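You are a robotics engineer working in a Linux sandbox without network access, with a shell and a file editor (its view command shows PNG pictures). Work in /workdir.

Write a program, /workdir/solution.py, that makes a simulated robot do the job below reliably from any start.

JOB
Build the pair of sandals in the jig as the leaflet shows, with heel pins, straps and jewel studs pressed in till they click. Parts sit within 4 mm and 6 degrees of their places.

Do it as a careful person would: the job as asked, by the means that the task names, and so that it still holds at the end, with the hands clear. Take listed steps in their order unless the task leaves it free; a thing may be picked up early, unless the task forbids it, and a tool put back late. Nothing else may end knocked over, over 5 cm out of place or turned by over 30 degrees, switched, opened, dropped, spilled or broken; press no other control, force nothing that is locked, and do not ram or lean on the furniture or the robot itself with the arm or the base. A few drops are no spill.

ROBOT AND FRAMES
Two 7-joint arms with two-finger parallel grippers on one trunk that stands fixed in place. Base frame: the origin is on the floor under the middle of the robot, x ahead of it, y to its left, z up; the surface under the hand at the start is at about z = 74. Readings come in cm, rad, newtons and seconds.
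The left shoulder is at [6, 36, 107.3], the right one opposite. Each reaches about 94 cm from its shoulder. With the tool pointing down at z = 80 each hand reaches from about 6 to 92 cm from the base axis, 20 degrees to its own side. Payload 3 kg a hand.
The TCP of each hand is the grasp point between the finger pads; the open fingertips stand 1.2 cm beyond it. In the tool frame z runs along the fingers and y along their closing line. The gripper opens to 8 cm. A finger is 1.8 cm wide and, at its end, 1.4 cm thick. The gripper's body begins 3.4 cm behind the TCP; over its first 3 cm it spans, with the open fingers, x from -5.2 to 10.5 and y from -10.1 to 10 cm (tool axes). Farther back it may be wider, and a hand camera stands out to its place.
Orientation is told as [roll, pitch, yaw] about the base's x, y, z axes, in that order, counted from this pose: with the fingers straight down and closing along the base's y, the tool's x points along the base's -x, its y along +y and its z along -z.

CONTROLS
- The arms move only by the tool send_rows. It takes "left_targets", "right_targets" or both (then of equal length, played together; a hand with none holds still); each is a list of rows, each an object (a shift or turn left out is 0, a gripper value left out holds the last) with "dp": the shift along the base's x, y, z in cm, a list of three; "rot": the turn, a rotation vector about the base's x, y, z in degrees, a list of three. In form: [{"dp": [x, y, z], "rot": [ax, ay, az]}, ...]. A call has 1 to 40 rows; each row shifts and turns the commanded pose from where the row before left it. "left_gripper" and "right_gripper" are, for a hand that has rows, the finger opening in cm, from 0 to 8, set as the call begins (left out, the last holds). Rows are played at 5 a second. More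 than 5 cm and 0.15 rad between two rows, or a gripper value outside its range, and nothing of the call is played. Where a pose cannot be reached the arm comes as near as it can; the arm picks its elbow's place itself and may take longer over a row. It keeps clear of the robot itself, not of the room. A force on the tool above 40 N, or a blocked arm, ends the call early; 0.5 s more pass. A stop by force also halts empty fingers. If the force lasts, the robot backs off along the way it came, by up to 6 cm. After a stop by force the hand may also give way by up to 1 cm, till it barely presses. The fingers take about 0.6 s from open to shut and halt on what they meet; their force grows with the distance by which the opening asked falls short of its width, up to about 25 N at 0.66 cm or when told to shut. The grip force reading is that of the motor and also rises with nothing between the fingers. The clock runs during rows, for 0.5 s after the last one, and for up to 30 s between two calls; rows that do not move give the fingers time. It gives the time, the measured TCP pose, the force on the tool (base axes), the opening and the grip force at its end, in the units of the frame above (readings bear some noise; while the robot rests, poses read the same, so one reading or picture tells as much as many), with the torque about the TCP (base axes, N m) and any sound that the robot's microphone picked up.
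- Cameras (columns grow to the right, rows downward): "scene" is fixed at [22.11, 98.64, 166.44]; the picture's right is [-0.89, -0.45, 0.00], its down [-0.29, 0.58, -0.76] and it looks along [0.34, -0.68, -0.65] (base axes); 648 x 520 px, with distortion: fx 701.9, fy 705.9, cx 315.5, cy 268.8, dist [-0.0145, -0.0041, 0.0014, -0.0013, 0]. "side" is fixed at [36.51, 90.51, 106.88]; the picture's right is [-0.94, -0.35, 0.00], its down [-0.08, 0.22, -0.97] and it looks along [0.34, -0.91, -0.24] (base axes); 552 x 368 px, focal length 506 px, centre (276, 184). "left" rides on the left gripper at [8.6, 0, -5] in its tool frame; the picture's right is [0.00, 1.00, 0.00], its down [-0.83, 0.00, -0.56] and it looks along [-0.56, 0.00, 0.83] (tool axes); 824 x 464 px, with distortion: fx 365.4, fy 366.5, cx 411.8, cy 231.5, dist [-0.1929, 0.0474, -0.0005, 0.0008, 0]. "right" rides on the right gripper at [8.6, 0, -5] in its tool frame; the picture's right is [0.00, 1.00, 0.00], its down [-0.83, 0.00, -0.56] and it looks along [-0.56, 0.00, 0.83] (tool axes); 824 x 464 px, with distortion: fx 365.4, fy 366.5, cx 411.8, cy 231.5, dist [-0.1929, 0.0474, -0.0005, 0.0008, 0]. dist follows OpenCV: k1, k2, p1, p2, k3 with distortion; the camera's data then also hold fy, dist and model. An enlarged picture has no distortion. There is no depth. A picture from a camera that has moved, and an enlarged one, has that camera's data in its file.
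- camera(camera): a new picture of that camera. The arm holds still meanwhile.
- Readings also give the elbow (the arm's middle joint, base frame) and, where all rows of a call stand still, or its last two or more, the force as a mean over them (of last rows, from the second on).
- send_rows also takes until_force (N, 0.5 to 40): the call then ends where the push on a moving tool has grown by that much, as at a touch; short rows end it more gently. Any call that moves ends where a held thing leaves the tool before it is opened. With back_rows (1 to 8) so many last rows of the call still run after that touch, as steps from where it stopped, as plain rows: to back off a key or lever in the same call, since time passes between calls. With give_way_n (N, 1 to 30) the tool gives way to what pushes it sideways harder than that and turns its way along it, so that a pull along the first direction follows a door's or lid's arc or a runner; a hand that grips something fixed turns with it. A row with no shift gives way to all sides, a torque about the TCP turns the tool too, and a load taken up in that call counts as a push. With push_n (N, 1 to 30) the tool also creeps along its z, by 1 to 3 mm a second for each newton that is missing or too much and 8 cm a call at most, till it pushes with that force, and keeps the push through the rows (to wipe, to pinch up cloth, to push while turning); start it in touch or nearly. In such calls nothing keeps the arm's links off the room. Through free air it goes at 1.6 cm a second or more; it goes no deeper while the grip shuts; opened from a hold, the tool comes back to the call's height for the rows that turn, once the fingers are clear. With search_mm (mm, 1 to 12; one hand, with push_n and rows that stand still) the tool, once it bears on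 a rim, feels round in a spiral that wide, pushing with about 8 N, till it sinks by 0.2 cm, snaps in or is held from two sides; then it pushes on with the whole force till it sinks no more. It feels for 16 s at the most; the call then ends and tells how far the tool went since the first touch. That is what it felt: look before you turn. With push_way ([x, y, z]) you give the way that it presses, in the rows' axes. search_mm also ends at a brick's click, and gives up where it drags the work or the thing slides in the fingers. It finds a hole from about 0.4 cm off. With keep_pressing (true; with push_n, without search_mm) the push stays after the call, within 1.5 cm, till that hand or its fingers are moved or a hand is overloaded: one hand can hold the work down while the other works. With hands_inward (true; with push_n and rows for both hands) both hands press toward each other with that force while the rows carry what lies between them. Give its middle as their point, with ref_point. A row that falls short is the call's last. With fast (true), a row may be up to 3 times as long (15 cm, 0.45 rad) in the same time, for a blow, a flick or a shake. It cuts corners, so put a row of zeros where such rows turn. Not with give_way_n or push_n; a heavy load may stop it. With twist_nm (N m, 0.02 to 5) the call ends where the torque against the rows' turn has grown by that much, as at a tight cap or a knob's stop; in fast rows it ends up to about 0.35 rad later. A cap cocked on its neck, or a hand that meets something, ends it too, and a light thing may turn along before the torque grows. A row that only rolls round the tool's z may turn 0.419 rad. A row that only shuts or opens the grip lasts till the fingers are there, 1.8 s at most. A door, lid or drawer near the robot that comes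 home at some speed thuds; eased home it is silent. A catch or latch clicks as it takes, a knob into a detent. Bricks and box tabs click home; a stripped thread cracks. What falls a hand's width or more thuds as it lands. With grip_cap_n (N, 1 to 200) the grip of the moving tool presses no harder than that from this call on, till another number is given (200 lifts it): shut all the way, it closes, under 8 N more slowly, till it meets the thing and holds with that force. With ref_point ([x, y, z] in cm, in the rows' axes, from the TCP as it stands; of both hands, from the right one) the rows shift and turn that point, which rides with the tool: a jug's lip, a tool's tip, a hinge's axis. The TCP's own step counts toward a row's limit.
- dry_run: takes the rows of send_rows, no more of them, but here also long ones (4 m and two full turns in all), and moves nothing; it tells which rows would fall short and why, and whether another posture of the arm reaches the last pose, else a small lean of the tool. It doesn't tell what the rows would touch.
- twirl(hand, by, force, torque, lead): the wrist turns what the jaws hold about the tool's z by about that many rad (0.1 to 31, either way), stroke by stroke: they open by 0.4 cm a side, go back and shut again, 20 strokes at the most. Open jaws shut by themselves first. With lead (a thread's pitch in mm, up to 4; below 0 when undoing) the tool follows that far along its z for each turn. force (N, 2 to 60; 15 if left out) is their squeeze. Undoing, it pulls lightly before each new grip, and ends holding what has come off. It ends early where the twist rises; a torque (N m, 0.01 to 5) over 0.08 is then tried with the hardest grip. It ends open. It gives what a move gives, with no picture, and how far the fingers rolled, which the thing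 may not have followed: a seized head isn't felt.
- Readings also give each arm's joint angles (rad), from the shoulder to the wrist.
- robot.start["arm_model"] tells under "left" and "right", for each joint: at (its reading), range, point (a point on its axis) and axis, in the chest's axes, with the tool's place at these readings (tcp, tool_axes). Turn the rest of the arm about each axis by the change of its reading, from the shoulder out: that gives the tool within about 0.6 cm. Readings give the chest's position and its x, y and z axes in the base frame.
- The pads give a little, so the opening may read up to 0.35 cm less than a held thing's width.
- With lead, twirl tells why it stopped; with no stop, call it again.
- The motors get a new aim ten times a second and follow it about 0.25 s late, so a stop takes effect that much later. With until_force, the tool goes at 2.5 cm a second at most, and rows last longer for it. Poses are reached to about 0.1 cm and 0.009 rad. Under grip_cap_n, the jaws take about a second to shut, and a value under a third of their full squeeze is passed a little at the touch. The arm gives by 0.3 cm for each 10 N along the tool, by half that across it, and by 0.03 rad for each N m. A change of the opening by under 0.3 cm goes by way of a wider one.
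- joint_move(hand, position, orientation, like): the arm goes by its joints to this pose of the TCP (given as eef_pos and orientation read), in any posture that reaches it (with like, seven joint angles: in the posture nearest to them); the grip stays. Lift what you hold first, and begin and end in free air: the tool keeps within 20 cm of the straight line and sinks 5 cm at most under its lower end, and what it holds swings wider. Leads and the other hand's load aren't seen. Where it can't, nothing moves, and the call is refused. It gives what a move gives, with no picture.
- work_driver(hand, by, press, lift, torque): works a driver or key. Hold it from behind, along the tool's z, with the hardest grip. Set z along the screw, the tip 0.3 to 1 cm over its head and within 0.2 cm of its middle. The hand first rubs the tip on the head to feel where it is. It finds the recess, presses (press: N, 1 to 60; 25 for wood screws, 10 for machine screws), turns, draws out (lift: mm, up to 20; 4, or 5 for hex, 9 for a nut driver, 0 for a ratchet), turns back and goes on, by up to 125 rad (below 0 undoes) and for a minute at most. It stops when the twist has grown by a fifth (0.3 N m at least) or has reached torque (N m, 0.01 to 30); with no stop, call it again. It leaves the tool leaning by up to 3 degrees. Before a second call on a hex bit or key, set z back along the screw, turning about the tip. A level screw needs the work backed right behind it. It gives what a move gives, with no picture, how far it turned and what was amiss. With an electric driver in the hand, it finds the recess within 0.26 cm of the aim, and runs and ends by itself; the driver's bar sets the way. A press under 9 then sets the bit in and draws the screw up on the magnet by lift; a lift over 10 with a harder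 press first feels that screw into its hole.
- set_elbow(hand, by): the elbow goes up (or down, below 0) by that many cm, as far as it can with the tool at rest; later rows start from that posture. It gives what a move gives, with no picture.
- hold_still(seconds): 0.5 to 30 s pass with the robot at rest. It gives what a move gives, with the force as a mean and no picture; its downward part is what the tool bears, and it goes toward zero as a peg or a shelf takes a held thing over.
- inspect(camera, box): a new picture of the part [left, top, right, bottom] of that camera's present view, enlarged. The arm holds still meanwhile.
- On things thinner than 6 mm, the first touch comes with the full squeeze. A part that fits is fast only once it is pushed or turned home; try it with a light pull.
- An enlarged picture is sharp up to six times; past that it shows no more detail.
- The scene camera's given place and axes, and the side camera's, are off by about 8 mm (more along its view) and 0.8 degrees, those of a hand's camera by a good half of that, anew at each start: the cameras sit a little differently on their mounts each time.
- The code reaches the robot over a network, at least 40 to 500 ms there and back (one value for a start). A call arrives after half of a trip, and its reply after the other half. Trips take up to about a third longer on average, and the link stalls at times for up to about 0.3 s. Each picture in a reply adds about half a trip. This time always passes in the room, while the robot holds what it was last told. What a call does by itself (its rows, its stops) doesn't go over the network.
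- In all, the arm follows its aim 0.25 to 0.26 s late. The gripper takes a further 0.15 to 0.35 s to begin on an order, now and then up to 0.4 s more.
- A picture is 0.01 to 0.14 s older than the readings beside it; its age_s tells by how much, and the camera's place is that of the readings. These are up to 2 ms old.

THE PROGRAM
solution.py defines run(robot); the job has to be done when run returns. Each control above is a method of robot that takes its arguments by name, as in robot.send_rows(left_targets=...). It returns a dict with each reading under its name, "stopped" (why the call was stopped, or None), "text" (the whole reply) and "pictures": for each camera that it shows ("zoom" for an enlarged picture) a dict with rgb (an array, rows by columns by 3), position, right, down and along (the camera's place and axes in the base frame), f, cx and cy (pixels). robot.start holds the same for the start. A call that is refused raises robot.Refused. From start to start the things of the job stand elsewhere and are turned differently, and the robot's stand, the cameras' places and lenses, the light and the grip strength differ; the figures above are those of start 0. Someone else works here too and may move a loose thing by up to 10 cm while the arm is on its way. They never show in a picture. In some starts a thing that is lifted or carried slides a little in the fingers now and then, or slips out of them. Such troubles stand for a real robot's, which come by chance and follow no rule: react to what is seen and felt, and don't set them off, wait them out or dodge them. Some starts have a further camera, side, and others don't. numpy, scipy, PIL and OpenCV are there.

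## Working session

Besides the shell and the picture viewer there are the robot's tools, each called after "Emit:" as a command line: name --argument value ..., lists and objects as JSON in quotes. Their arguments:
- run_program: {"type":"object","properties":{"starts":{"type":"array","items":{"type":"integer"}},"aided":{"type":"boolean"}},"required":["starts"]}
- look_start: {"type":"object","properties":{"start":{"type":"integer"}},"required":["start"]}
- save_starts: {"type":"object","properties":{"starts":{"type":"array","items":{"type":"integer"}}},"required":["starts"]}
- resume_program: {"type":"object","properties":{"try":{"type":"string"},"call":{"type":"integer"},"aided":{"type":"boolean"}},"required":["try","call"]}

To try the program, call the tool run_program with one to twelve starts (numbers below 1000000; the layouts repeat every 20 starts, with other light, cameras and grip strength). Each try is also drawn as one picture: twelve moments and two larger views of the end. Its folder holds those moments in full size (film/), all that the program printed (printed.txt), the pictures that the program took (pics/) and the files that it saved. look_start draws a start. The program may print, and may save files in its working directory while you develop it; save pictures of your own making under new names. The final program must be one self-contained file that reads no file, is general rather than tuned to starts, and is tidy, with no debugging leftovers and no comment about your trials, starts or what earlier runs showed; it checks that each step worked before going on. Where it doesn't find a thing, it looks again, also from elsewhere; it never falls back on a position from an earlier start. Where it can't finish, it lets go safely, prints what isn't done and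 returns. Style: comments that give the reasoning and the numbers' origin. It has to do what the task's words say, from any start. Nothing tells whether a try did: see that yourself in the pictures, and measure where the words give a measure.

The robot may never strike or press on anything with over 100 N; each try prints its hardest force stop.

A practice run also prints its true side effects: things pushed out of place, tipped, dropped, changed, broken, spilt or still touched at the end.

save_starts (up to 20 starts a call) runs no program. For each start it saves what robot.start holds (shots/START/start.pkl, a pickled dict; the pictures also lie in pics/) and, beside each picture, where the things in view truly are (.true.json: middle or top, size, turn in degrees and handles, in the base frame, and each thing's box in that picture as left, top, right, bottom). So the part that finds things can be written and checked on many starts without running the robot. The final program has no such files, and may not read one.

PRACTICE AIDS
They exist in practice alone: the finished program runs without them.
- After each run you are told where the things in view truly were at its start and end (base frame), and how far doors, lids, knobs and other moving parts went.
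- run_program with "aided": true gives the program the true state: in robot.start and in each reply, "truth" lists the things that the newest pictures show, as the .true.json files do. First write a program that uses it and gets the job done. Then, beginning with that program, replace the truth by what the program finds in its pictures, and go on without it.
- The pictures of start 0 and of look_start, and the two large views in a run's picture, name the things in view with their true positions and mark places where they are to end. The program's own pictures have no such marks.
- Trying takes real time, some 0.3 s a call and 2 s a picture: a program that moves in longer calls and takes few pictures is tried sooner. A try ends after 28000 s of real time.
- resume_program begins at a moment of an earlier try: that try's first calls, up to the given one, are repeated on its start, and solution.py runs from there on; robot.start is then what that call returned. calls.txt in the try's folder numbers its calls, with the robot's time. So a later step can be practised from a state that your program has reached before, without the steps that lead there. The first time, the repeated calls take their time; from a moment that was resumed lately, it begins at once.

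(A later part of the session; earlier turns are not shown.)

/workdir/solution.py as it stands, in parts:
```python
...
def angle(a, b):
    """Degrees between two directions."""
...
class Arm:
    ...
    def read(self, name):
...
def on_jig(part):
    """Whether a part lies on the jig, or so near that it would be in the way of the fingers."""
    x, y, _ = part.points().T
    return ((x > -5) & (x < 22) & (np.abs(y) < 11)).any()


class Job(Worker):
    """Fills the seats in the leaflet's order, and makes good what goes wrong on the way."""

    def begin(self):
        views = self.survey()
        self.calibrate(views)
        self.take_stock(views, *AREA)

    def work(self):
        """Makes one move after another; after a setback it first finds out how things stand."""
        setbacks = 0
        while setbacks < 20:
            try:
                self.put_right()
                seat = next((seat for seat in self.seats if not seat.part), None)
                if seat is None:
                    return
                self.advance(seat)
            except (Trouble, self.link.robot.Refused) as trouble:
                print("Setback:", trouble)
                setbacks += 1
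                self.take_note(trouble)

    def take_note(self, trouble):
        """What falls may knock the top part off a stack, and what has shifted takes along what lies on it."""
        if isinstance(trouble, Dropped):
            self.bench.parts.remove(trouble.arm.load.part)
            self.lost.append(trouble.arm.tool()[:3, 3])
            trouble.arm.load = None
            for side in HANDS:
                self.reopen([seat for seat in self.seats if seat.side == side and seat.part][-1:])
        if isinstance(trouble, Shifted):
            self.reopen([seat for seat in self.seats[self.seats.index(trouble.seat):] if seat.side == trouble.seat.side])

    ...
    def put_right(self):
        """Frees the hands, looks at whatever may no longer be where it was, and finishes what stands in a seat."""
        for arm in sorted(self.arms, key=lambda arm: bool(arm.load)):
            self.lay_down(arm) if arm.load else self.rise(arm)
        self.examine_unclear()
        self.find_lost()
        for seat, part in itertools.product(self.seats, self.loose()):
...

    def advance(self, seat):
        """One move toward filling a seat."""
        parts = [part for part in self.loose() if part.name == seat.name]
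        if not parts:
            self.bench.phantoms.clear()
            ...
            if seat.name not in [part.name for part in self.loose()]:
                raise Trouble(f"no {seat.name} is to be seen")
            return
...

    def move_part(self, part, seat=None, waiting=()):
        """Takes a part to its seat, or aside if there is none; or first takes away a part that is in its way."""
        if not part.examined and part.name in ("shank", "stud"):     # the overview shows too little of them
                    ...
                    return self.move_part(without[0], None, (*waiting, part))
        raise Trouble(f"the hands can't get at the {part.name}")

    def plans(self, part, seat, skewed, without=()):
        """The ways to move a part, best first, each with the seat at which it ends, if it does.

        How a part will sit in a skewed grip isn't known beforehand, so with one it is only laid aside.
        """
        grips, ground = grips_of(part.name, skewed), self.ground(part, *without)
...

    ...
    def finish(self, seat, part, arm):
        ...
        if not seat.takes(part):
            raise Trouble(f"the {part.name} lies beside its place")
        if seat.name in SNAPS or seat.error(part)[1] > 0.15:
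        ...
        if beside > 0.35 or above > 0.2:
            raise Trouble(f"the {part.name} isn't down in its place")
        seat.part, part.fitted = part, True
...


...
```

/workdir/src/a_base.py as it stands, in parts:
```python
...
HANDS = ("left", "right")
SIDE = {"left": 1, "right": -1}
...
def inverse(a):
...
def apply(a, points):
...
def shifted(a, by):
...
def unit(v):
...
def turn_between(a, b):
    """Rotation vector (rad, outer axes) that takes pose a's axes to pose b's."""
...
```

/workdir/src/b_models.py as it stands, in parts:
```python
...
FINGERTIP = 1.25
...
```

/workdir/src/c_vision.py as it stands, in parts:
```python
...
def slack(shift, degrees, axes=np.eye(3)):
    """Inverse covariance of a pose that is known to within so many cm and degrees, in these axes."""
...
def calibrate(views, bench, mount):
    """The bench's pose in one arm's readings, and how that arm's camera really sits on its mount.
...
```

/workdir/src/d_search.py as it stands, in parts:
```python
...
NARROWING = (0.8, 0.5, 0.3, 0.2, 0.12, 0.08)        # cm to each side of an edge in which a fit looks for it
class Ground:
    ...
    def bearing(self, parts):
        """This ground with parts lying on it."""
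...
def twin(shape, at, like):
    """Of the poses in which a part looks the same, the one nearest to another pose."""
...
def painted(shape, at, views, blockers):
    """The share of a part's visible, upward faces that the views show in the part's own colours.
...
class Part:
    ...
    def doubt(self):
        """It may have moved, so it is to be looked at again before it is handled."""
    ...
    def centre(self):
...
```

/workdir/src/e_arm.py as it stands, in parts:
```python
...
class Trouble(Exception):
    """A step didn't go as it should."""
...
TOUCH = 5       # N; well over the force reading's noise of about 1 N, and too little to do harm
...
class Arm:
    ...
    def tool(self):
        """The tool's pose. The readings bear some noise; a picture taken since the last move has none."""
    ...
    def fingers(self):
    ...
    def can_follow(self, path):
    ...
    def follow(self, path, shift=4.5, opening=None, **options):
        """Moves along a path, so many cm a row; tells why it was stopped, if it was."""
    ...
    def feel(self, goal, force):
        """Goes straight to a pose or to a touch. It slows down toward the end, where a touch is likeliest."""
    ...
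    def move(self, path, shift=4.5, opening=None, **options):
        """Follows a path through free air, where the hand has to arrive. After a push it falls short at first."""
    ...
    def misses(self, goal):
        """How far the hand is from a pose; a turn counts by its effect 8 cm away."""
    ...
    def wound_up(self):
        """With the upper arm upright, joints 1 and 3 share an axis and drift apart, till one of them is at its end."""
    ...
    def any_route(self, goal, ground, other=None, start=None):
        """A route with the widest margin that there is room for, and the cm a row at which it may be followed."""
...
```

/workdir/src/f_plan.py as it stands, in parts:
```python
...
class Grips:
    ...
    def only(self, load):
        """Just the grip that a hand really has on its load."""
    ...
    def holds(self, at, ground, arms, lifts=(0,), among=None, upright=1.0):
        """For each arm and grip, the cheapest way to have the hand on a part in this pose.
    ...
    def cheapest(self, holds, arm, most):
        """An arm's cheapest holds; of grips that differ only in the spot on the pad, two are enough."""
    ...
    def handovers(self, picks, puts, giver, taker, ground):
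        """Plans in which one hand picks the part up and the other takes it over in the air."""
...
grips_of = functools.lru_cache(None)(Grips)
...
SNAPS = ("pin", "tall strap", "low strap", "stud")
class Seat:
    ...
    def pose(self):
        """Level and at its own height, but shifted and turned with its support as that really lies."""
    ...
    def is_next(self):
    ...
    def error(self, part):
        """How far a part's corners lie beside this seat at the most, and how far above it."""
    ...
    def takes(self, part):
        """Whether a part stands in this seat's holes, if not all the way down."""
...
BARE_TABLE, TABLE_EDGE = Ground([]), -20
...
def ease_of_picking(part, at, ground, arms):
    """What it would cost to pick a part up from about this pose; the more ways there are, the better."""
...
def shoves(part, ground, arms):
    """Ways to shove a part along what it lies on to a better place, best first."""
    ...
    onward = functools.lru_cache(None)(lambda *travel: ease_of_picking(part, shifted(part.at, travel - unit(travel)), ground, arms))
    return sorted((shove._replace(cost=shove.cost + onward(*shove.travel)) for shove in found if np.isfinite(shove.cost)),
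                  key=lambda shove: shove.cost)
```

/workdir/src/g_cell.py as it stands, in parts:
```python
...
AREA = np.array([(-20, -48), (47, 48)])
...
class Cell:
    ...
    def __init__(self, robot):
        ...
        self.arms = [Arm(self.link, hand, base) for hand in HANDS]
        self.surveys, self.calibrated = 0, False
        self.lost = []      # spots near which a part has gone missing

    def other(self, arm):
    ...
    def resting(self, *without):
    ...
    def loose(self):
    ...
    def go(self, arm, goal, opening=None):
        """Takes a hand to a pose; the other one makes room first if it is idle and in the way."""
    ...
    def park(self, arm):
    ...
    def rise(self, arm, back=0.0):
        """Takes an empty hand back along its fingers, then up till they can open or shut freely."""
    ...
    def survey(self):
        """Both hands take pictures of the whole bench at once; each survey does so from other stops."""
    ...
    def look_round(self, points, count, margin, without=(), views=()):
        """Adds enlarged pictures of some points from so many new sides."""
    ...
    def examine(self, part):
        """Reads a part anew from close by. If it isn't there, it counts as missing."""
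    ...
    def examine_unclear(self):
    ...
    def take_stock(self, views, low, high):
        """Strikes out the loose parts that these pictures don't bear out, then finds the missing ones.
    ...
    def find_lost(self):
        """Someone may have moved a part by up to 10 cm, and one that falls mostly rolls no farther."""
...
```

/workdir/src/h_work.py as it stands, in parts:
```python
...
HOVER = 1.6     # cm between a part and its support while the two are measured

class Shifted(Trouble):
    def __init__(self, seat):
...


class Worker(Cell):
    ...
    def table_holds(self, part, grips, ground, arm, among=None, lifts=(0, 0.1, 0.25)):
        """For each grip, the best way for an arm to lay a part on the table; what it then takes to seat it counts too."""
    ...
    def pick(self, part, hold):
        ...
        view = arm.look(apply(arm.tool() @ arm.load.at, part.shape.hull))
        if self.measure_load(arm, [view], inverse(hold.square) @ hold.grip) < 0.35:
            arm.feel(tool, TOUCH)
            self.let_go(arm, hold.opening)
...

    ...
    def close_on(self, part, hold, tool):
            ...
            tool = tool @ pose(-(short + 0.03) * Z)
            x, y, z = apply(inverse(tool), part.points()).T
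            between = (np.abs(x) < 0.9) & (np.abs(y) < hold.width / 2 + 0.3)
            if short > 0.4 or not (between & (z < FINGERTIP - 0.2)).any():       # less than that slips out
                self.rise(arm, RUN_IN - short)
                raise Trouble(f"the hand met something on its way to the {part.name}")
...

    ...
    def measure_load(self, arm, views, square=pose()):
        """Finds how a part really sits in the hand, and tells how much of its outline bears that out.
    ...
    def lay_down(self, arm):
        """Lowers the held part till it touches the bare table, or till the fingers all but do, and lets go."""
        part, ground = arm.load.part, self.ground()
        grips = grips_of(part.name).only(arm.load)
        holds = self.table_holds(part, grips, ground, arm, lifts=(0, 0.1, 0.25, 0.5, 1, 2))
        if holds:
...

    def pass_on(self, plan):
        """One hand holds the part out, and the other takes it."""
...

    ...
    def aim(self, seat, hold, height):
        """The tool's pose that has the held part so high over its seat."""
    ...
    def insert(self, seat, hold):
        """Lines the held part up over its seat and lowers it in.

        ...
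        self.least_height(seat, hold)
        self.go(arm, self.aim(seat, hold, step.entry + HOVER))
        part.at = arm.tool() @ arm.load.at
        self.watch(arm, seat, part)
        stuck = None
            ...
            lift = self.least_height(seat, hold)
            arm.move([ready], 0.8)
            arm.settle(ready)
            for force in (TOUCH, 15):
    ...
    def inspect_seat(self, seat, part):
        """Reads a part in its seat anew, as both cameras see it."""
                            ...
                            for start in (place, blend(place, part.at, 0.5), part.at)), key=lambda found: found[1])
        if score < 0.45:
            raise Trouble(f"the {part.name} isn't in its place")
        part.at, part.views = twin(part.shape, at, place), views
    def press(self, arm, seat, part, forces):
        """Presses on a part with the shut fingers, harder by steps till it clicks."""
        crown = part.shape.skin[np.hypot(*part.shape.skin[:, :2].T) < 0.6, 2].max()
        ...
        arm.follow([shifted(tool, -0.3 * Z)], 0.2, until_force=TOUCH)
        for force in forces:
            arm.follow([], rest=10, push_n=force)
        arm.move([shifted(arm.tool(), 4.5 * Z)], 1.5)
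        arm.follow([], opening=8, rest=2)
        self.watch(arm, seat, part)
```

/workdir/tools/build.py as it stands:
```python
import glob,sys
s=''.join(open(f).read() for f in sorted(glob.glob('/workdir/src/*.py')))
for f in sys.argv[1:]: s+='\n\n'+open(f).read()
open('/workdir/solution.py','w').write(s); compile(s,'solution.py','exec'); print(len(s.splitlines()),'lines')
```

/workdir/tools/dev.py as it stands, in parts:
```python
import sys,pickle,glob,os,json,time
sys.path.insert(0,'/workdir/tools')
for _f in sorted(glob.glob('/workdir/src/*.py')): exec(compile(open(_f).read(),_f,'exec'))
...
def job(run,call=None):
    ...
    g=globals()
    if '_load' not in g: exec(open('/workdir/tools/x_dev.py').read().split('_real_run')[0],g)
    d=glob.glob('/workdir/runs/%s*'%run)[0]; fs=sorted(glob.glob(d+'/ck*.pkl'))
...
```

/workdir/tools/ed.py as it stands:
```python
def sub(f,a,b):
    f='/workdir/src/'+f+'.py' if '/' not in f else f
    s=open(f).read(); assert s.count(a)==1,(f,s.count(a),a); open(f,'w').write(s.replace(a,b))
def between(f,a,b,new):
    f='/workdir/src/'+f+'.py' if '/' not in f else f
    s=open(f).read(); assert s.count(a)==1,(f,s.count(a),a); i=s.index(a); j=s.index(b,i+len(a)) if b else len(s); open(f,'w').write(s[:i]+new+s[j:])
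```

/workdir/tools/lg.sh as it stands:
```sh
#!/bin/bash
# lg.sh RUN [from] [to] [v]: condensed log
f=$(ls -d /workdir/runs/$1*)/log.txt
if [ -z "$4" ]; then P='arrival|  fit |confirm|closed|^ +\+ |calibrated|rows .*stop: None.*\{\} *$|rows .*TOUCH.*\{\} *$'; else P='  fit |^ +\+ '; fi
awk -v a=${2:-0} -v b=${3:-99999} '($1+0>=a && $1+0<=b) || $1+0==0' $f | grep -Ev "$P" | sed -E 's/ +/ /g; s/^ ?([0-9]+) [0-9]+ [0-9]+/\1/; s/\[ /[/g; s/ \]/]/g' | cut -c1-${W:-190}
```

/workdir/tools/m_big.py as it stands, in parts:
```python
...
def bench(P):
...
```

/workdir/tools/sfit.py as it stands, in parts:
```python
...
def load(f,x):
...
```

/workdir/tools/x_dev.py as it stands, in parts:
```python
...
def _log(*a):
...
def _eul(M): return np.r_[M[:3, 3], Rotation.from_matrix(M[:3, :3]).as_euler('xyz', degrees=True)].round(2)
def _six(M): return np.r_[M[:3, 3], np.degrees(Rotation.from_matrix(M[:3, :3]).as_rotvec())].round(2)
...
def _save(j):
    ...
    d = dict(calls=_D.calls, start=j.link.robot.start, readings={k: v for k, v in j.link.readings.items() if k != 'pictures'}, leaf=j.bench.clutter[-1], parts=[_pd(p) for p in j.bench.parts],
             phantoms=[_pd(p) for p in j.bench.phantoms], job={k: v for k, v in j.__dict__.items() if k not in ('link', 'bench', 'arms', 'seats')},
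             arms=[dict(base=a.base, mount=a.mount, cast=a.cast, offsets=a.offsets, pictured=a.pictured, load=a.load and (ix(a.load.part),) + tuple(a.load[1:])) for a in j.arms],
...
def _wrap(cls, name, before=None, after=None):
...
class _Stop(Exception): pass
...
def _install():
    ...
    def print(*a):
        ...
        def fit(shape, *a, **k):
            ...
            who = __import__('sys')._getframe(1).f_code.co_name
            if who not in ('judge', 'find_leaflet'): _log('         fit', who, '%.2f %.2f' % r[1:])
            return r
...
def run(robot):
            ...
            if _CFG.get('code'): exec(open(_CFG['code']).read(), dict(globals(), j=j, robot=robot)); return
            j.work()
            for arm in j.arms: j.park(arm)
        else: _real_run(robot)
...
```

```bash
cd /workdir/tools && cat > /tmp/e1.py <<'EOF'
import sys; sys.path.insert(0,'/workdir/tools')
from ed import *
sub('h_work','''class Shifted(Trouble):''','''def between_pads(part, tool, width):
    """Whether a part reaches at least 0.2 cm in between the pads; by less than that it slips out."""
    x, y, z = apply(inverse(tool), part.points()).T
    return ((np.abs(x) < 0.9) & (np.abs(y) < width / 2 + 0.3) & (z < FINGERTIP - 0.2)).any()


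class Shifted(Trouble):''')
sub('h_work','''        if self.measure_load(arm, [view], inverse(hold.square) @ hold.grip) < 0.35:
            arm.feel''','''        score = self.measure_load(arm, [view], inverse(hold.square) @ hold.grip)
        if score < 0.35 or not between_pads(part, shifted(arm.tool(), 0.15 * arm.tool()[:3, 2]), hold.width):
            arm.feel''')
sub('h_work','''            x, y, z = apply(inverse(tool), part.points()).T
            between = (np.abs(x) < 0.9) & (np.abs(y) < hold.width / 2 + 0.3)
            if short > 0.4 or not (between & (z < FINGERTIP - 0.2)).any():       # less than that slips out
''','''            if short > 0.4 or not between_pads(part, tool, hold.width):
''')
sub('h_work','''        part, ground = arm.load.part, self.ground()
        grips = grips_of(part.name).only(arm.load)
''','''        arm.follow([], rest=2)      # shows whether the part is still there
        part, ground = arm.load.part, self.ground()
        grips = grips_of(part.name).only(arm.load)
''')
sub('h_work','''    def pass_on(self, plan):''','''    def shove(self, part, shove):
        """Shoves a part along with a fingertip; where it ends is only roughly known."""
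        arm, way = shove.arm, unit(shove.travel)
        self.go(arm, shifted(shove.start, 3 * Z), shove.opening)
        part.doubt()
        if arm.feel(shove.start, TOUCH) and arm.misses(shove.start) > 0.4:
            self.rise(arm, 1)
            raise Trouble(f"the hand met something on its way to the {part.name}")
        start = arm.tool()
        arm.follow([shifted(start, shove.travel + 0.05 * Z)], 0.3, until_force=8)
        part.at = shifted(part.at, way * max((arm.tool() - start)[:3, 3] @ way - 1, 0))
        arm.move([shifted(arm.tool(), 0.2 * Z - 0.5 * way), shifted(arm.tool(), 4 * Z - 0.5 * way)], 1)

    def pass_on(self, plan):''')
sub('h_work','''        self.go(arm, self.aim(seat, hold, step.entry + HOVER))
        part.at = arm.tool() @ arm.load.at
''','''        self.go(arm, self.aim(seat, hold, step.entry + HOVER))
        part.at, self.link.clicks = arm.tool() @ arm.load.at, 0
''')
sub('h_work','''            arm.move([ready], 0.8)
''','''            arm.move([ready], 0.5, until_force=TOUCH)
''')
sub('h_work','''        if score < 0.45:
            raise Trouble(f"the {part.name} isn't in its place")''','''        if score < 0.45 or painted(part.shape, at, views, blockers) < 0.35:
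            raise Trouble(f"the {part.name} isn't in its place")''')
sub('h_work','''        """Presses on a part with the shut fingers, harder by steps till it clicks."""''','''        """Presses on a part's middle with the shut fingers, harder by steps till it clicks."""''')
sub('h_work','''        for force in forces:
            arm.follow([], rest=10, push_n=force)
''','''        for force in forces:
            arm.follow([], rest=10, push_n=force)
            if self.link.clicks:
                break
''')
EOF
python /tmp/e1.py && cat > ../src/i_job.py <<'EOF'


# ---------------------------------------------------------------- the order of the work

PRESSES = (8, 15, 22, 28)       # N; with the arm's sideways drag, the last stays under the robot's stop at 40 N
MOVES, SETBACKS = 150, 15       # the job needs about 30 moves; it is given up after so many setbacks at one seat


def on_jig(part):
    """Whether a part lies on the jig, or so near that it would be in the way of the fingers."""
    x, y, _ = part.points().T
    return ((x > -5) & (x < 22) & (np.abs(y) < 11)).any()


class Job(Worker):
    """Fills the seats in the leaflet's order, and makes good what goes wrong on the way."""

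    def begin(self):
        views = self.survey()
        self.calibrate(views)
        self.take_stock(views, *AREA)

    def open_seats(self):
        return [seat for seat in self.seats if not seat.part]

    def work(self):
        """Makes one move after another; after a setback it first finds out how things stand."""
        setbacks = collections.Counter()
        for _ in range(MOVES):
            try:
                if not self.calibrated:
                    self.begin()
                self.put_right()
                if not self.open_seats():
                    return self.look_over()
                self.advance(self.open_seats()[0])
            except self.mishaps as trouble:
                print("Setback:", trouble)
                setbacks[len(self.open_seats())] += 1
                if max(setbacks.values()) == SETBACKS:
                    return
                self.take_note(trouble)

    def take_note(self, trouble):
        """What falls may knock the top part off a stack, and what has shifted takes along what lies on it."""
        if isinstance(trouble, Dropped):
            arm, part = trouble.arm, trouble.arm.load.part
            part.at, part.checks, arm.load = arm.tool() @ arm.load.at, 0, None
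            below = [seat for seat in self.seats if seat.is_next() and seat.name == part.name and seat.error(part)[0] < 1]
            if below:       # it may well have fallen into its seat
                part.at = twin(part.shape, below[0].pose(), part.at)
                part.doubt()
            else:
                self.bench.parts.remove(part)
                self.lost.append(part.centre())
            for side in HANDS:
                self.reopen([seat for seat in self.seats if seat.side == side and seat.part][-1:])
        if isinstance(trouble, Shifted):
            self.reopen([seat for seat in self.seats[self.seats.index(trouble.seat):] if seat.side == trouble.seat.side])

    def reopen(self, seats):
        """Has the parts in these seats looked at again; they count as loose unless a pin holds them together."""
        for seat in seats:
            if seat.part:
                seat.part.doubt()
                if not any(s.part and s.side == seat.side and s.name == "pin" for s in self.seats):
                    seat.part.fitted, seat.part.checks, seat.part = False, 0, None

    def free_hands(self):
        for arm in sorted(self.arms, key=lambda arm: bool(arm.load)):
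            if arm.load:
                self.lay_down(arm)
            else:
                self.rise(arm)

    def put_right(self):
        """Frees the hands, looks at whatever may no longer be where it was, and finishes what stands in a seat."""
        self.free_hands()
        for arm in self.arms:
            if arm.wound_up():
                self.park(arm)
        self.examine_unclear()
        self.find_lost()
        for seat, part in itertools.product(self.seats, self.loose()):
            if seat.is_next() and not part.fitted and seat.takes(part) and part.checks < (5 if seat.name in SNAPS else 2):
                self.finish(seat, part, self.arms[HANDS.index(seat.side)])

    def advance(self, seat):
        """One move toward filling a seat."""
        parts = [part for part in self.loose() if part.name == seat.name]
        if not parts:
            self.bench.phantoms.clear()
            self.take_stock(self.survey(), *AREA)
            if seat.name not in [part.name for part in self.loose()]:
                raise Trouble(f"no {seat.name} is to be seen")
            return
        part = max(parts, key=lambda p: 100 * on_jig(p) + SIDE[seat.side] * p.centre()[1])
        in_the_way = [other for other in self.loose() if other is not part and on_jig(other)]
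        if in_the_way:
            self.move_part(max(in_the_way, key=lambda p: p.points()[:, 2].max()))
        else:
            self.move_part(part, seat)

    def move_part(self, part, seat=None, waiting=()):
        """Takes a part to its seat, or aside if there is none; or first takes away a part that is in its way."""
        if not part.examined and part.name in ("shank", "stud"):     # the overview shows too little of them
            return self.examine(part)
        neighbours = sorted((p for p in self.loose() if p is not part and p not in waiting),
                            key=lambda p: cKDTree(p.points()).query(part.points()[::5])[0].min())[:4]
        for other in neighbours:
            points = part.points()
            if (BARE_TABLE.bearing([other]).at(points, 0) > points[:, 2] + 0.5).mean() > 0.02:
                return self.move_part(other, None, (*waiting, part))
        if len(part.failures) > 2 and not part.laid and self.shove_free(part):
            return
        for skewed in (False, True):
            for plan, goal in self.plans(part, seat, skewed)[:5]:
                if self.within_reach(plan.pick.arm, plan.pick.tool, plan.put.tool if plan.meeting is None else plan.meeting @ plan.pick.grip):
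                    return self.carry_out(part, plan, goal)
            for without in [[other] for other in neighbours] + [neighbours]:
                if without and self.plans(part, seat, skewed, without):
                    return self.move_part(without[0], None, (*waiting, part))
        if not self.shove_free(part):
            part.doubt()
            raise Trouble(f"the hands can't get at the {part.name}")

    def shove_free(self, part):
        """Shoves a part to where it is easier to pick up, and tells whether there was a way to."""
        for shove in shoves(part, self.ground(part), self.arms)[:8]:
            if self.within_reach(shove.arm, shove.start, shifted(shove.start, shove.travel)):
                part.failures.clear()
                self.shove(part, shove)
                return True
        return False

    def plans(self, part, seat, skewed, without=()):
        """The ways to move a part, best first, each with the seat at which it ends, if it does.

        How a part will sit in a skewed grip isn't known beforehand, so with one it is only laid aside.
        """
        grips, ground = grips_of(part.name, skewed), self.ground(part, *without)
        picks = grips.holds(part.at, ground, self.arms)
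        for key, hold in picks.items():
            repeats = sum(np.abs(hold.grip - grip).max() < 0.5 for grip in part.failures)
            picks[key] = hold._replace(cost=hold.cost + 1.5 * repeats)
        plans, puts = [], {}
        if seat and not skewed:
            puts = grips.holds(seat.pose(), ground, self.arms, seat.step.lifts, upright=3)
            plans = [(plan.cost, plan, seat) for plan in grips.plans(picks, puts)]
            if not puts:
                return []
        if min([plan[0] for plan in plans], default=np.inf) > 4:
            for arm in self.arms:
                among = np.array([hold.number for hold in grips.cheapest(picks, arm, 50)], int)
                aside = self.table_holds(part, grips, self.ground(*without), arm, among) if len(among) else {}
                plans += [(plan.cost + 2 + 3 * part.laid, plan, None) for plan in grips.plans(picks, aside)]
                if puts and len(among):
                    plans += [(plan.cost + 2.5, plan, seat) for plan in grips.handovers(picks, puts, arm, self.other(arm), ground)]
        kept = []
        for _, plan, goal in sorted(plans, key=lambda plan: plan[0]):
            if all(plan.pick.arm is not k.pick.arm or np.linalg.norm(turn_between(plan.pick.tool, k.pick.tool)) > 0.2 for k, _ in kept):
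                kept.append((plan, goal))
        return kept[:8]

    def within_reach(self, arm, first, then):
        """Asks the robot whether an arm can go to one pose and on to another; its own choice of posture decides that."""
        ground = self.ground()
        self.park(self.other(arm))
        there, onward = (arm.any_route(goal, ground, self.other(arm).tool(), start)[0] for start, goal in ((None, first), (first, then)))
        return bool(there and onward) and arm.can_follow(there + onward)

    def carry_out(self, part, plan, seat):
        part.failures.append(plan.pick.grip)        # struck out again if all goes well
        try:
            self.pick(part, plan.pick)
        finally:
            part.doubt()
        if plan.meeting is not None:
            self.pass_on(plan)
        if seat:
            self.insert(seat, plan.put)
            self.inspect_seat(seat, part)
            self.finish(seat, part, plan.put.arm)
        else:
            self.lay_down(plan.put.arm)
        part.failures.pop()

    def finish(self, seat, part, arm):
        """Presses a part that stands in its seat home, if it has yet to click or isn't quite down, and checks it.

        A click between two moves may go unheard, so one that stays silent counts as fast after two full presses.
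        """
        part.checks += 1
        part.doubt()
        if not seat.takes(part):
            raise Trouble(f"the {part.name} lies beside its place")
        if (seat.name in SNAPS and not self.link.clicks) or seat.error(part)[1] > 0.15:
            self.press(arm, seat, part, PRESSES if seat.name in SNAPS else PRESSES[:1])
            self.inspect_seat(seat, part)
        beside, above = seat.error(part)
        if beside > 0.35 or above > 0.2:
            raise Trouble(f"the {part.name} isn't down in its place")
        if seat.name in SNAPS and not self.link.clicks and part.checks < 2:
            raise Trouble(f"the {part.name} didn't click")
        seat.part, part.fitted, part.examined, self.link.clicks = part, True, True, 0
        print("Done:", seat)

    def look_over(self):
        """Measures the parts on top of each sandal once more, against the job's 0.4 cm and 6 degrees."""
        for side in HANDS:
            seats = [seat for seat in self.seats if seat.side == side][-5:]
            views = self.look_round(np.vstack([seat.part.points() for seat in seats]), 2, 1, [seat.part for seat in seats])
            for seat in seats:
                part = seat.part
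                blockers = self.bench.blockers(self.resting(part), part.centre())
                at, score, _ = fit(part.shape, part.at, views, NARROWING[1:], slack(0.3, 3), blockers)
                place = twin(part.shape, seat.nominal, at)
                off = np.linalg.norm(apply(at, part.shape.centre) - apply(place, part.shape.centre))
                if score < 0.4 or off > 0.4 or np.degrees(np.linalg.norm(turn_between(place, at))) > 6:
                    print(f"Not sure: the {seat} looks out of its place")

    def leave(self):
        """Lays down what is still held, takes both hands clear, and tells what isn't done."""
        for step in [self.free_hands] * 2 + [functools.partial(self.park, arm) for arm in self.arms * 2]:
            try:
                step()
            except self.mishaps as trouble:
                print("Setback:", trouble)
                self.take_note(trouble)
        for seat in self.open_seats():
            print("Not done:", seat)


def run(robot):
    job = Job(robot)
    job.work()
    job.leave()
EOF
cat > /tmp/e2.py <<'EOF'
import sys; sys.path.insert(0,'/workdir/tools')
from ed import *
sub('g_cell','''        self.surveys, self.calibrated = 0, False
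''','''        self.surveys, self.calibrated = 0, False
        self.mishaps = Trouble, robot.Refused, ValueError       # the last where a picture shows too little to fit
''')
sub('f_plan','''    return sorted((shove._replace(cost=shove.cost + onward(*shove.travel)) for shove in found if np.isfinite(shove.cost)),
                  key=lambda shove: shove.cost)''','''    rated = [shove._replace(cost=shove.cost + onward(*shove.travel)) for shove in found if np.isfinite(shove.cost)]
    return sorted(rated, key=lambda shove: shove.cost)''')
EOF
python /tmp/e2.py; grep -n "link.clicks\|Job(" x_dev.py | head
```

```text
61:    j = Job(robot); find_bench = keep
114:    _wrap(Worker, 'press', None, lambda s, r, c, *a: _log('   pressed', s.link.clicks))
```

```bash
cd /workdir/tools && cat > /tmp/e3.py <<'EOF'
import sys; sys.path.insert(0,'/workdir/tools')
from ed import *
sub('f_plan','''    rated = [shove._replace(cost=shove.cost + onward(*shove.travel)) for shove in found if np.isfinite(shove.cost)]
''','''    now = ease_of_picking(part, part.at, ground, arms)
    rated = [shove._replace(cost=shove.cost + onward(*shove.travel)) for shove in found
             if np.isfinite(shove.cost) and onward(*shove.travel) < now - 0.5]
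''')
s=open('/workdir/tools/x_dev.py').read()
s=s.replace("if k not in ('link', 'bench', 'arms', 'seats')}","if k not in ('link', 'bench', 'arms', 'seats', 'mishaps')}")
s=s.replace("    _wrap(Worker, 'press', None,","""    _wrap(Worker, 'shove', lambda s, p, sh: _log('SHOVE', p.name, _eul(p.at), sh.arm.hand, 'c%.1f' % sh.cost, sh.travel.round(1), sh.opening, 'lean %d' % angle(sh.start[:3, 2], -Z), _eul(sh.start)))
    _wrap(Arm, 'unwind', lambda s: (_log('UNWIND', s.hand, s.read('joint angles'), s.read('elbow')), s.tool())[1], lambda s, r, c: _log('   unwound', s.read('joint angles'), s.read('elbow'), _six(inverse(c) @ s.tool()), s.link.readings['stopped'], s.link.readings['text'][:200]))
    _wrap(Job, 'take_note', lambda s, t: isinstance(t, ValueError) and _log(_tb.format_exc()))
    _wrap(Worker, 'press', None,""")
s=s.replace("""            j.work()
            for arm in j.arms: j.park(arm)""","""            j.work(); j.leave()""")
s=s.replace("if who not in ('judge', 'find_leaflet'): _log('         fit', who, '%.2f %.2f' % r[1:])","if who not in ('judge', 'find_leaflet'): _log('         fit' if who != 'look_over' else '   final', who, '%.2f %.2f' % r[1:], _eul(r[0]) if who == 'look_over' else '')")
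open('/workdir/tools/x_dev.py','w').write(s)
EOF
python /tmp/e3.py && cd /workdir && python tools/build.py tools/x_dev.py && python -m pyflakes solution.py 2>/dev/null | head; python -c "import solution" && cat devcfg.json; nproc; free -g
```

```text
2741 lines
{"setbacks":7,"verbose":1,"fits":1,"seconds":3600}
2
               total        used        free      shared  buff/cache   available
Mem:               3           0           3           0           0           3
Swap:              0           0           0
```

Emit:
run_program --starts '[42,43,45,48]' --aided true

```text
start 42: the program ran to its end; ended at 2084 s after 881 calls; force stops 0; side effects: none; picture: runs/017_start42/film.png
truly, at the start (base frame, cm): heel tip middle [78.2, 9.0, 75.3], turned 26.0 degrees; pegged heel middle [79.6, 21.4, 76.6], turned -6.0 degrees; left slotted sole middle [61.1, 23.5, 77.3], turned 0.0 degrees; bent shank middle [80.2, 47.4, 74.7], turned 138.0 degrees; left footbed middle [61.1, 34.6, 77.2], turned 0.0 degrees; heel tip middle [78.5, -5.0, 75.3], turned 124.0 degrees; pegged heel middle [81.8, -31.4, 76.2], turned 66.0 degrees; right slotted sole middle [58.0, 2.4, 76.7], turned 102.0 degrees; bent shank middle [49.0, -31.7, 77.0], turned -133.0 degrees; right footbed middle [61.1, -20.6, 77.2], turned 0.0 degrees; padded heel pin middle [85.1, 33.9, 75.2], turned 170.0 degrees; tall silver strap middle [81.2, 47.4, 76.8], turned -144.0 degrees; low glitter strap middle [69.7, 7.1, 76.7], turned 38.0 degrees; jewel stud middle [73.1, 34.7, 75.3], turned 57.0 degrees; padded heel pin middle [64.8, -12.8, 75.7], turned -62.0 degrees; tall silver strap middle [64.3, -30.5, 77.0], turned 134.0 degrees
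truly, at the end (base frame, cm): heel tip middle [52.4, 12.0, 75.7], turned 0.0 degrees; pegged heel middle [52.3, 12.1, 77.6], turned 0.0 degrees; left slotted sole middle [61.1, 12.0, 77.1], turned -1.0 degrees; bent shank middle [55.8, 2.1, 77.6], turned 0.0 degrees; left footbed middle [61.1, 11.9, 77.6], turned -1.0 degrees; heel tip middle [52.3, 2.0, 75.7], turned -1.0 degrees; pegged heel middle [52.3, 2.1, 77.6], turned -1.0 degrees; right slotted sole middle [61.1, 2.1, 77.1], turned 0.0 degrees; bent shank middle [55.8, 12.0, 77.6], turned -1.0 degrees; right footbed middle [61.1, 2.1, 77.6], turned 0.0 degrees; padded heel pin middle [52.7, 12.0, 77.7], turned 59.0 degrees; tall silver strap middle [64.5, 11.9, 77.7], turned 180.0 degrees; low glitter strap middle [68.5, 11.9, 76.9], turned 180.0 degrees; jewel stud middle [64.5, 11.9, 80.7], turned -64.0 degrees; padded heel pin middle [52.6, 2.0, 77.7], turned -64.0 degrees; tall silver strap middle [64.5, 2.1, 77.7], turned 180.0 degrees
180 Setback: the heel doesn't lie as it did
399 Setback: no shank is to be seen

start 43: the program ran to its end; ended at 472 s after 149 calls; force stops 0; side effects: none; picture: runs/017_start43/film.png
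truly, at the start (base frame, cm): heel tip middle [79.5, 16.0, 75.3], turned 0.0 degrees; pegged heel middle [78.8, 24.3, 76.6], turned 6.0 degrees; left slotted sole middle [61.1, 28.5, 77.3], turned 0.0 degrees; bent shank middle [72.5, 37.5, 75.8], turned 77.0 degrees; left footbed middle [53.9, 12.5, 76.6], turned -44.0 degrees; heel tip middle [91.2, 36.7, 74.9], turned -87.0 degrees; pegged heel middle [74.9, -31.6, 76.2], turned -51.0 degrees; right slotted sole middle [61.1, -4.5, 77.3], turned 0.0 degrees; bent shank middle [55.8, -30.0, 74.1], turned 29.0 degrees; right footbed middle [61.1, -15.6, 77.2], turned 0.0 degrees; padded heel pin middle [71.9, 6.8, 75.4], turned 101.0 degrees; tall silver strap middle [66.5, 45.0, 77.2], turned -56.0 degrees; low glitter strap middle [72.8, 53.2, 75.9], turned -103.0 degrees; jewel stud middle [52.0, 51.2, 74.8], turned 23.0 degrees; padded heel pin middle [90.8, -17.1, 74.9], turned 97.0 degrees; tall silver strap middle [72.9, 14.7, 77.2], turned -140.0 degrees
truly, at the end (base frame, cm): heel tip middle [79.5, 16.0, 75.3], turned 0.0 degrees; pegged heel middle [78.8, 24.3, 76.6], turned 6.0 degrees; left slotted sole middle [61.1, 28.5, 77.3], turned 0.0 degrees; bent shank middle [72.5, 37.5, 75.8], turned 77.0 degrees; left footbed middle [39.7, 50.0, 75.7], turned -91.0 degrees; heel tip middle [91.2, 36.7, 74.9], turned -87.0 degrees; pegged heel middle [74.9, -31.6, 76.2], turned -51.0 degrees; right slotted sole middle [61.1, -4.5, 77.3], turned 0.0 degrees; bent shank middle [55.8, -30.0, 74.1], turned 29.0 degrees; right footbed middle [61.1, -15.6, 77.2], turned 0.0 degrees; padded heel pin middle [43.7, -4.9, 74.9], turned -155.0 degrees; tall silver strap middle [66.5, 45.0, 77.2], turned -56.0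 degrees; low glitter strap middle [72.8, 53.2, 75.9], turned -103.0 degrees; jewel stud middle [52.0, 51.2, 74.8], turned 23.0 degrees; padded heel pin middle [90.8, -17.1, 74.9], turned 97.0 degrees; tall silver strap middle [43.6, 28.3, 76.8], turned 0.0 degrees
125 Setback: the hands can't get at the heel tip
129 Setback: the hands can't get at the heel tip
133 Setback: the hands can't get at the heel tip
137 Setback: the hands can't get at the heel tip
141 Setback: the hands can't get at the heel tip
145 Setback: the hands can't get at the heel tip
149 Setback: the hands can't get at the heel tip

start 45: the program ran to its end; ended at 1770 s after 826 calls; force stops 0; side effects: none; picture: runs/017_start45/film.png
truly, at the start (base frame, cm): heel tip middle [94.2, 36.5, 74.9], turned 52.0 degrees; pegged heel middle [80.0, 19.6, 76.6], turned 3.0 degrees; left slotted sole middle [61.1, 23.5, 77.3], turned 0.0 degrees; bent shank middle [60.2, 48.9, 74.1], turned -168.0 degrees; left footbed middle [61.1, 34.6, 77.2], turned 0.0 degrees; heel tip middle [79.6, 3.2, 75.3], turned 0.0 degrees; pegged heel middle [88.7, -28.0, 76.2], turned 43.0 degrees; right slotted sole middle [51.1, -1.2, 76.7], turned 20.0 degrees; bent shank middle [52.0, -31.0, 77.1], turned -40.0 degrees; right footbed middle [61.1, -20.6, 77.2], turned 0.0 degrees; padded heel pin middle [81.5, 46.1, 74.9], turned -147.0 degrees; tall silver strap middle [56.5, 13.9, 77.6], turned -127.0 degrees; low glitter strap middle [77.8, 10.3, 76.1], turned 9.0 degrees; jewel stud middle [64.9, 41.6, 75.2], turned 153.0 degrees; padded heel pin middle [78.9, -33.4, 74.9], turned -24.0 degrees; tall silver strap middle [72.7, -10.8, 77.2], turned 27.0 degrees
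truly, at the end (base frame, cm): heel tip middle [43.2, 37.5, 75.4], turned -73.0 degrees; pegged heel middle [52.3, 12.1, 77.6], turned 0.0 degrees; left slotted sole middle [61.1, 12.0, 77.1], turned 0.0 degrees; bent shank middle [55.8, 12.0, 77.6], turned -1.0 degrees; left footbed middle [61.1, 12.0, 77.6], turned 0.0 degrees; heel tip middle [52.3, 12.1, 75.7], turned 1.0 degrees; pegged heel middle [43.6, 38.0, 77.2], turned -75.0 degrees; right slotted sole middle [45.3, 29.5, 77.3], turned -77.0 degrees; right footbed middle [45.4, 29.5, 77.9], turned -77.0 degrees; padded heel pin middle [52.6, 12.1, 77.7], turned -79.0 degrees; tall silver strap middle [39.3, 24.9, 75.2], turned 3.0 degrees; low glitter strap middle [77.8, 10.3, 76.1], turned 9.0 degrees; jewel stud middle [64.9, 41.6, 75.2], turned 153.0 degrees; padded heel pin middle [43.9, 37.8, 78.3], turned -120.0 degrees; tall silver strap middle [72.7, -10.8, 77.2], turned 27.0 degrees; low glitter strap middle [89.4, -18.8, 75.9], turned 90.0 degrees
374 Setback: the left footbed slipped out of the left hand
518 Setback: the pin lies beside its place
542 Setback: the right footbed of the right sandal doesn't lie as it did
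545 Setback: the pin slipped out of the left hand
717 Setback: no shank is to be seen
759 Setback: no shank is to be seen
826 Setback: no shank is to be seen

start 48: the program ran to its end; ended at 1320 s after 685 calls; force stops 0; side effects: pair toe r is still touched; picture: runs/017_start48/film.png
truly, at the start (base frame, cm): heel tip middle [77.3, 26.1, 75.3], turned 114.0 degrees; pegged heel middle [88.2, 37.6, 76.2], turned 120.0 degrees; left slotted sole middle [61.1, 28.5, 77.3], turned 0.0 degrees; bent shank middle [56.2, 52.7, 74.1], turned -178.0 degrees; left footbed middle [61.1, 39.6, 77.2], turned 0.0 degrees; heel tip middle [79.4, -20.2, 75.3], turned 20.0 degrees; pegged heel middle [78.4, -0.9, 76.6], turned 169.0 degrees; right slotted sole middle [61.1, -4.5, 77.3], turned 0.0 degrees; bent shank middle [61.9, -29.7, 74.1], turned 32.0 degrees; right footbed middle [52.6, 13.1, 76.6], turned 2.0 degrees; padded heel pin middle [81.0, 43.9, 76.0], turned -135.0 degrees; tall silver strap middle [91.0, 45.7, 76.8], turned 111.0 degrees; low glitter strap middle [87.4, 52.3, 75.9], turned -85.0 degrees; jewel stud middle [68.6, 18.6, 75.6], turned -91.0 degrees; padded heel pin middle [83.7, -29.4, 74.9], turned 159.0 degrees; tall silver strap middle [64.5, -19.7, 77.2], turned 8.0 degrees
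truly, at the end (base frame, cm): heel tip middle [52.4, 16.9, 75.7], turned 0.0 degrees; pegged heel middle [52.3, 17.0, 77.6], turned -1.0 degrees; left slotted sole middle [61.1, 17.0, 77.1], turned 0.0 degrees; bent shank middle [55.8, 17.0, 77.6], turned 0.0 degrees; left footbed middle [61.1, 17.0, 77.6], turned 0.0 degrees; heel tip middle [52.4, 7.0, 75.7], turned 0.0 degrees; pegged heel middle [52.3, 7.0, 77.6], turned -1.0 degrees; right slotted sole middle [61.1, 7.0, 77.1], turned 0.0 degrees; bent shank middle [55.8, 7.0, 77.6], turned 0.0 degrees; right footbed middle [61.1, 7.0, 77.6], turned 0.0 degrees; padded heel pin middle [52.7, 16.9, 77.7], turned -89.0 degrees; tall silver strap middle [64.5, 17.0, 77.7], turned 1.0 degrees; low glitter strap middle [68.5, 17.0, 76.9], turned 180.0 degrees; jewel stud middle [43.4, 29.1, 74.8], turned 92.0 degrees; padded heel pin middle [52.6, 7.0, 77.7], turned 122.0 degrees; tall silver strap middle [64.5, 7.0, 77.7], turned 0.0 degrees
538 Setback: the tall strap slipped out of the left hand
673 Setback: the right hand didn't arrive (out of reach)
677 Setback: the right hand didn't arrive (out of reach)
679 Setback: the right hand didn't arrive (out of reach)
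681 Setback: the right hand didn't arrive (out of reach)
683 Setback: the right hand didn't arrive (out of reach)
685 Setback: the right hand didn't arrive (out of reach)
```

```bash
cd /workdir; W=250 tools/lg.sh 017_start48 520 700 | tail -90
```

```text
left_eef_pos: [79.99, 42.09, 94.03]
left_orientation: [0.0, -0.19, 1.48]
left_wrist_force: [0.9, 0.3, -0.5]
left_ft_torque: [-0.01, -0.01, -0.01]
left_opening: 8.02
left_gripper_force: 0
left_eef_pos: [41.95, 56.99, 100.89]
left_orientation: [0.004, 0.0, 0.0]
left_wrist_force: [0.3, 0.8, -0.6]
left_ft_torque: [-0.03, 0.01, 0.01]
left_opening: 2.53
left_gripper_force: 0.0
520 rows right 10 {'push_n': 15} stop: None F [-2.1, -1.9, 10.8] op 0.0 {} ('', [52.68, 7.24, 82.13])
521 rows right 10 {'push_n': 22} stop: None F [-4.7, -3.6, 21.9] op 0.0 {'heard': 'snap'} ('', [52.67, 7.25, 81.53])
526 pressed 1
528 seat [0.11 0.06] [0.06 -4.9 5.94 0.11 -0.66 75.47] wanted [0.09 -4.95 5.9 0. 0. 0.33]
528 ## Done: pin of the right sandal
529 PLAN tall strap [38.44 33.68 0.97 0.08 0.04 110.97] -> tall strap of the left sandal 2.8 l w2.4/3.4 th17 lean17 yaw-159 c1.3 | l w2.4/3.4 th17 lean17 yaw-89 c0.5 
537 load 0.97 [0.02 0.02 0.04] [0.14 0.39 0.08] ['v164']
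538 rows left 20 {} stop: stopped in row 10 (left hand): the held thing left the tool; the commanded pose is now the measured one F [-0.7, -1.3, 0.4] op 0.01 {'heard': 'thud'} 
538 ## Setback: the tall strap slipped out of the left hand
542 examined pin [0.08 5. 5.87 -0.29 -0.22 -166.88] 0.00 -> pin [0.09 4.95 5.91 -0.1 0.05 -170.46] 0.89 True ['v164', 'v165', 'v166']
546 examined pin [0.06 -4.9 5.94 0.11 -0.66 75.47] 0.00 -> pin [0.03 -4.95 5.91 0.04 0.02 74.44] 0.82 True ['v166', 'v167', 'v168']
554 search [4.21 14.28] [38.72 48.78] ['v169', 'v170', 'v171', 'v172'] 
555 PLAN tall strap [35.85 33.97 1.02 0.04 0.06 110.94] -> tall strap of the left sandal 1.6 l w2.4/3.4 th18 lean17 yaw20 c0.2 | l w2.4/3.4 th18 lean18 yaw-89 c0.5 
564 load 0.94 [0.02 0.03 0.05] [-0.53 1.97 0.17] ['v174']
569 load 0.87 [-0.01 -0.03 -0.02] [0.26 -1.89 0.71] ['v175', 'v176']
569 support [0.01 4.92 5.46 0.12 -0.23 0.37] part [11.89 4.97 4.43 -1.9 0.45 -0.44]
573 rows left 12 {'until_force': 5} stop: None F [-0.1, 0.2, 3.3] op 2.3 {'heard': 'snap'} 
573 let go at [11.9 5.01 1.95 0.05 -0.02 0.24]
577 seat [0.08 0.03] [11.97 5.03 1.92 -0.13 -0.28 0.75] wanted [11.93 5. 1.9 0. 0. 0.37]
577 ## Done: tall strap of the left sandal
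579 PLAN tall strap [11.92 -31.77 1.36 -0.04 -0.01 8.07] -> tall strap of the right sandal 0.8 r w2.4/3.4 th0 lean0 yaw98 c0.0 | r w2.4/3.4 th0 lean0 yaw90 c0.1 
587 load 0.92 [-0.02 0.02 -0.02] [-0.04 0.24 -0.17] ['v180']
592 load 0.90 [-0.06 -0. 0.02] [-0.07 -0.92 0.01] ['v181', 'v182']
592 support [0.03 -5.02 5.42 0.17 -0.06 0.66] part [11.94 -4.76 4.44 0.95 0.26 0.09]
594 let go at [11.95 -4.94 2.04 -0.3 0.15 0.54]
598 seat [0.13 0.15] [11.9 -4.94 2.02 0.34 -0.18 -0.05] wanted [11.94 -4.87 1.9 0. 0. 0.66]
602 rows right 7 {'until_force': 5} stop: stopped in row 7 (right hand): TOUCH F [0.8, -1.2, 0.2] op 0.01 {'heard': 'snap'} 
603 rows right 10 {'push_n': 8} stop: None F [-2.3, -3.3, 7.8] op 0.01 {} ('', [64.54, 7.08, 81.7])
608 pressed 1
610 seat [0.12 0.06] [11.89 -4.95 1.95 0.08 -0.07 0.19] wanted [11.94 -4.87 1.9 0. 0. 0.66]
610 ## Done: tall strap of the right sandal
611 PLAN low strap [34.71 40.27 1.02 0.03 -0. 94.96] -> None 2.4 l w1.8/2.8 th18 lean17 yaw4 c0.4 | l w1.8/2.8 th18 lean18 yaw-90 c1.1 
621 load 0.97 [0.03 0.02 0.01] [-1.1 1.84 -0.12] ['v188']
624 let go at [-8.96 30.95 1.07 0.24 0.04 0.03]
630 examined low strap [-8.96 30.94 0.92 0. 0. 0.03] 0.00 -> low strap [-8.95 30.83 1. 0.03 -0.09 -0.13] 0.87 True ['v188', 'v189', 'v190']
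631 PLAN low strap [-8.95 30.83 1. 0.03 -0.09 -0.13] -> low strap of the left sandal 0.9 l w6.2/7.2 th8 lean8 yaw0 c0.3 | l w6.2/7.2 th8 lean8 yaw0 c0.3 
640 load 0.88 [0.02 0.03 0.02] [-0.05 4.92 0.07] ['v192']
645 load 0.69 [0.02 0. -0.01] [-0.13 -0.84 -0.21] ['v193', 'v194']
645 support [0. 4.99 5.38 0.03 -0.3 0.24] part [15.91 5.05 4.42 0.08 -1.09 0.87]
647 rows left 12 {'until_force': 5} stop: None F [-0.6, -0.4, 2.9] op 6.12 {'heard': 'snap'} 
647 let go at [15.92 4.99 1.94 0.13 0.21 0.03]
651 seat [0.09 0.05] [15.89 4.98 1.94 -0.11 0.38 -0.16] wanted [15.92 5.05 1.9 0. 0. 0.24]
651 ## Done: low strap of the left sandal
653 PLAN low strap [8.96 -24.85 1.36 0.02 -0. 99.6] -> low strap of the right sandal 1.2 r w6.2/7.2 th8 lean9 yaw99 c0.2 | r w6.2/7.2 th8 lean8 yaw-179 c0.6 
663 load 0.71 [0.04 0.04 -0.1] [-0.8 6.03 -0.13] ['v198']
668 load 0.91 [0.02 -0.01 0.06] [0.81 -6.28 0.4] ['v199', 'v200']
668 support [0.01 -4.99 5.41 0. -0.14 0.07] part [15.86 -4.92 4.43 -0.56 -6.42 -179.99]
671 load 0.94 [-0. -0. 0.01] [0.13 0.14 -0.09] ['v201', 'v202']
671 support [0.01 -4.99 5.39 -0.04 -0.2 0.06] part [16.17 -4.77 4.33 -0.42 -1.77 -179.65]
673 ## Setback: the right hand didn't arrive (out of reach)
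675 dry right hand would fall short: row 3, 4, 5, 6, 7 (row 3: joint 4 at its end (1 is at the shoulder); short by 9.4 cm and 1.082 rad; another posture of the arm reaches the last pose)
677 ## Setback: the right hand didn't arrive (out of reach)
679 ## Setback: the right hand didn't arrive (out of reach)
681 ## Setback: the right hand didn't arrive (out of reach)
683 ## Setback: the right hand didn't arrive (out of reach)
685 ## Setback: the right hand didn't arrive (out of reach)
685 stopped by config
685 end, cpu 455 rss 1010
```

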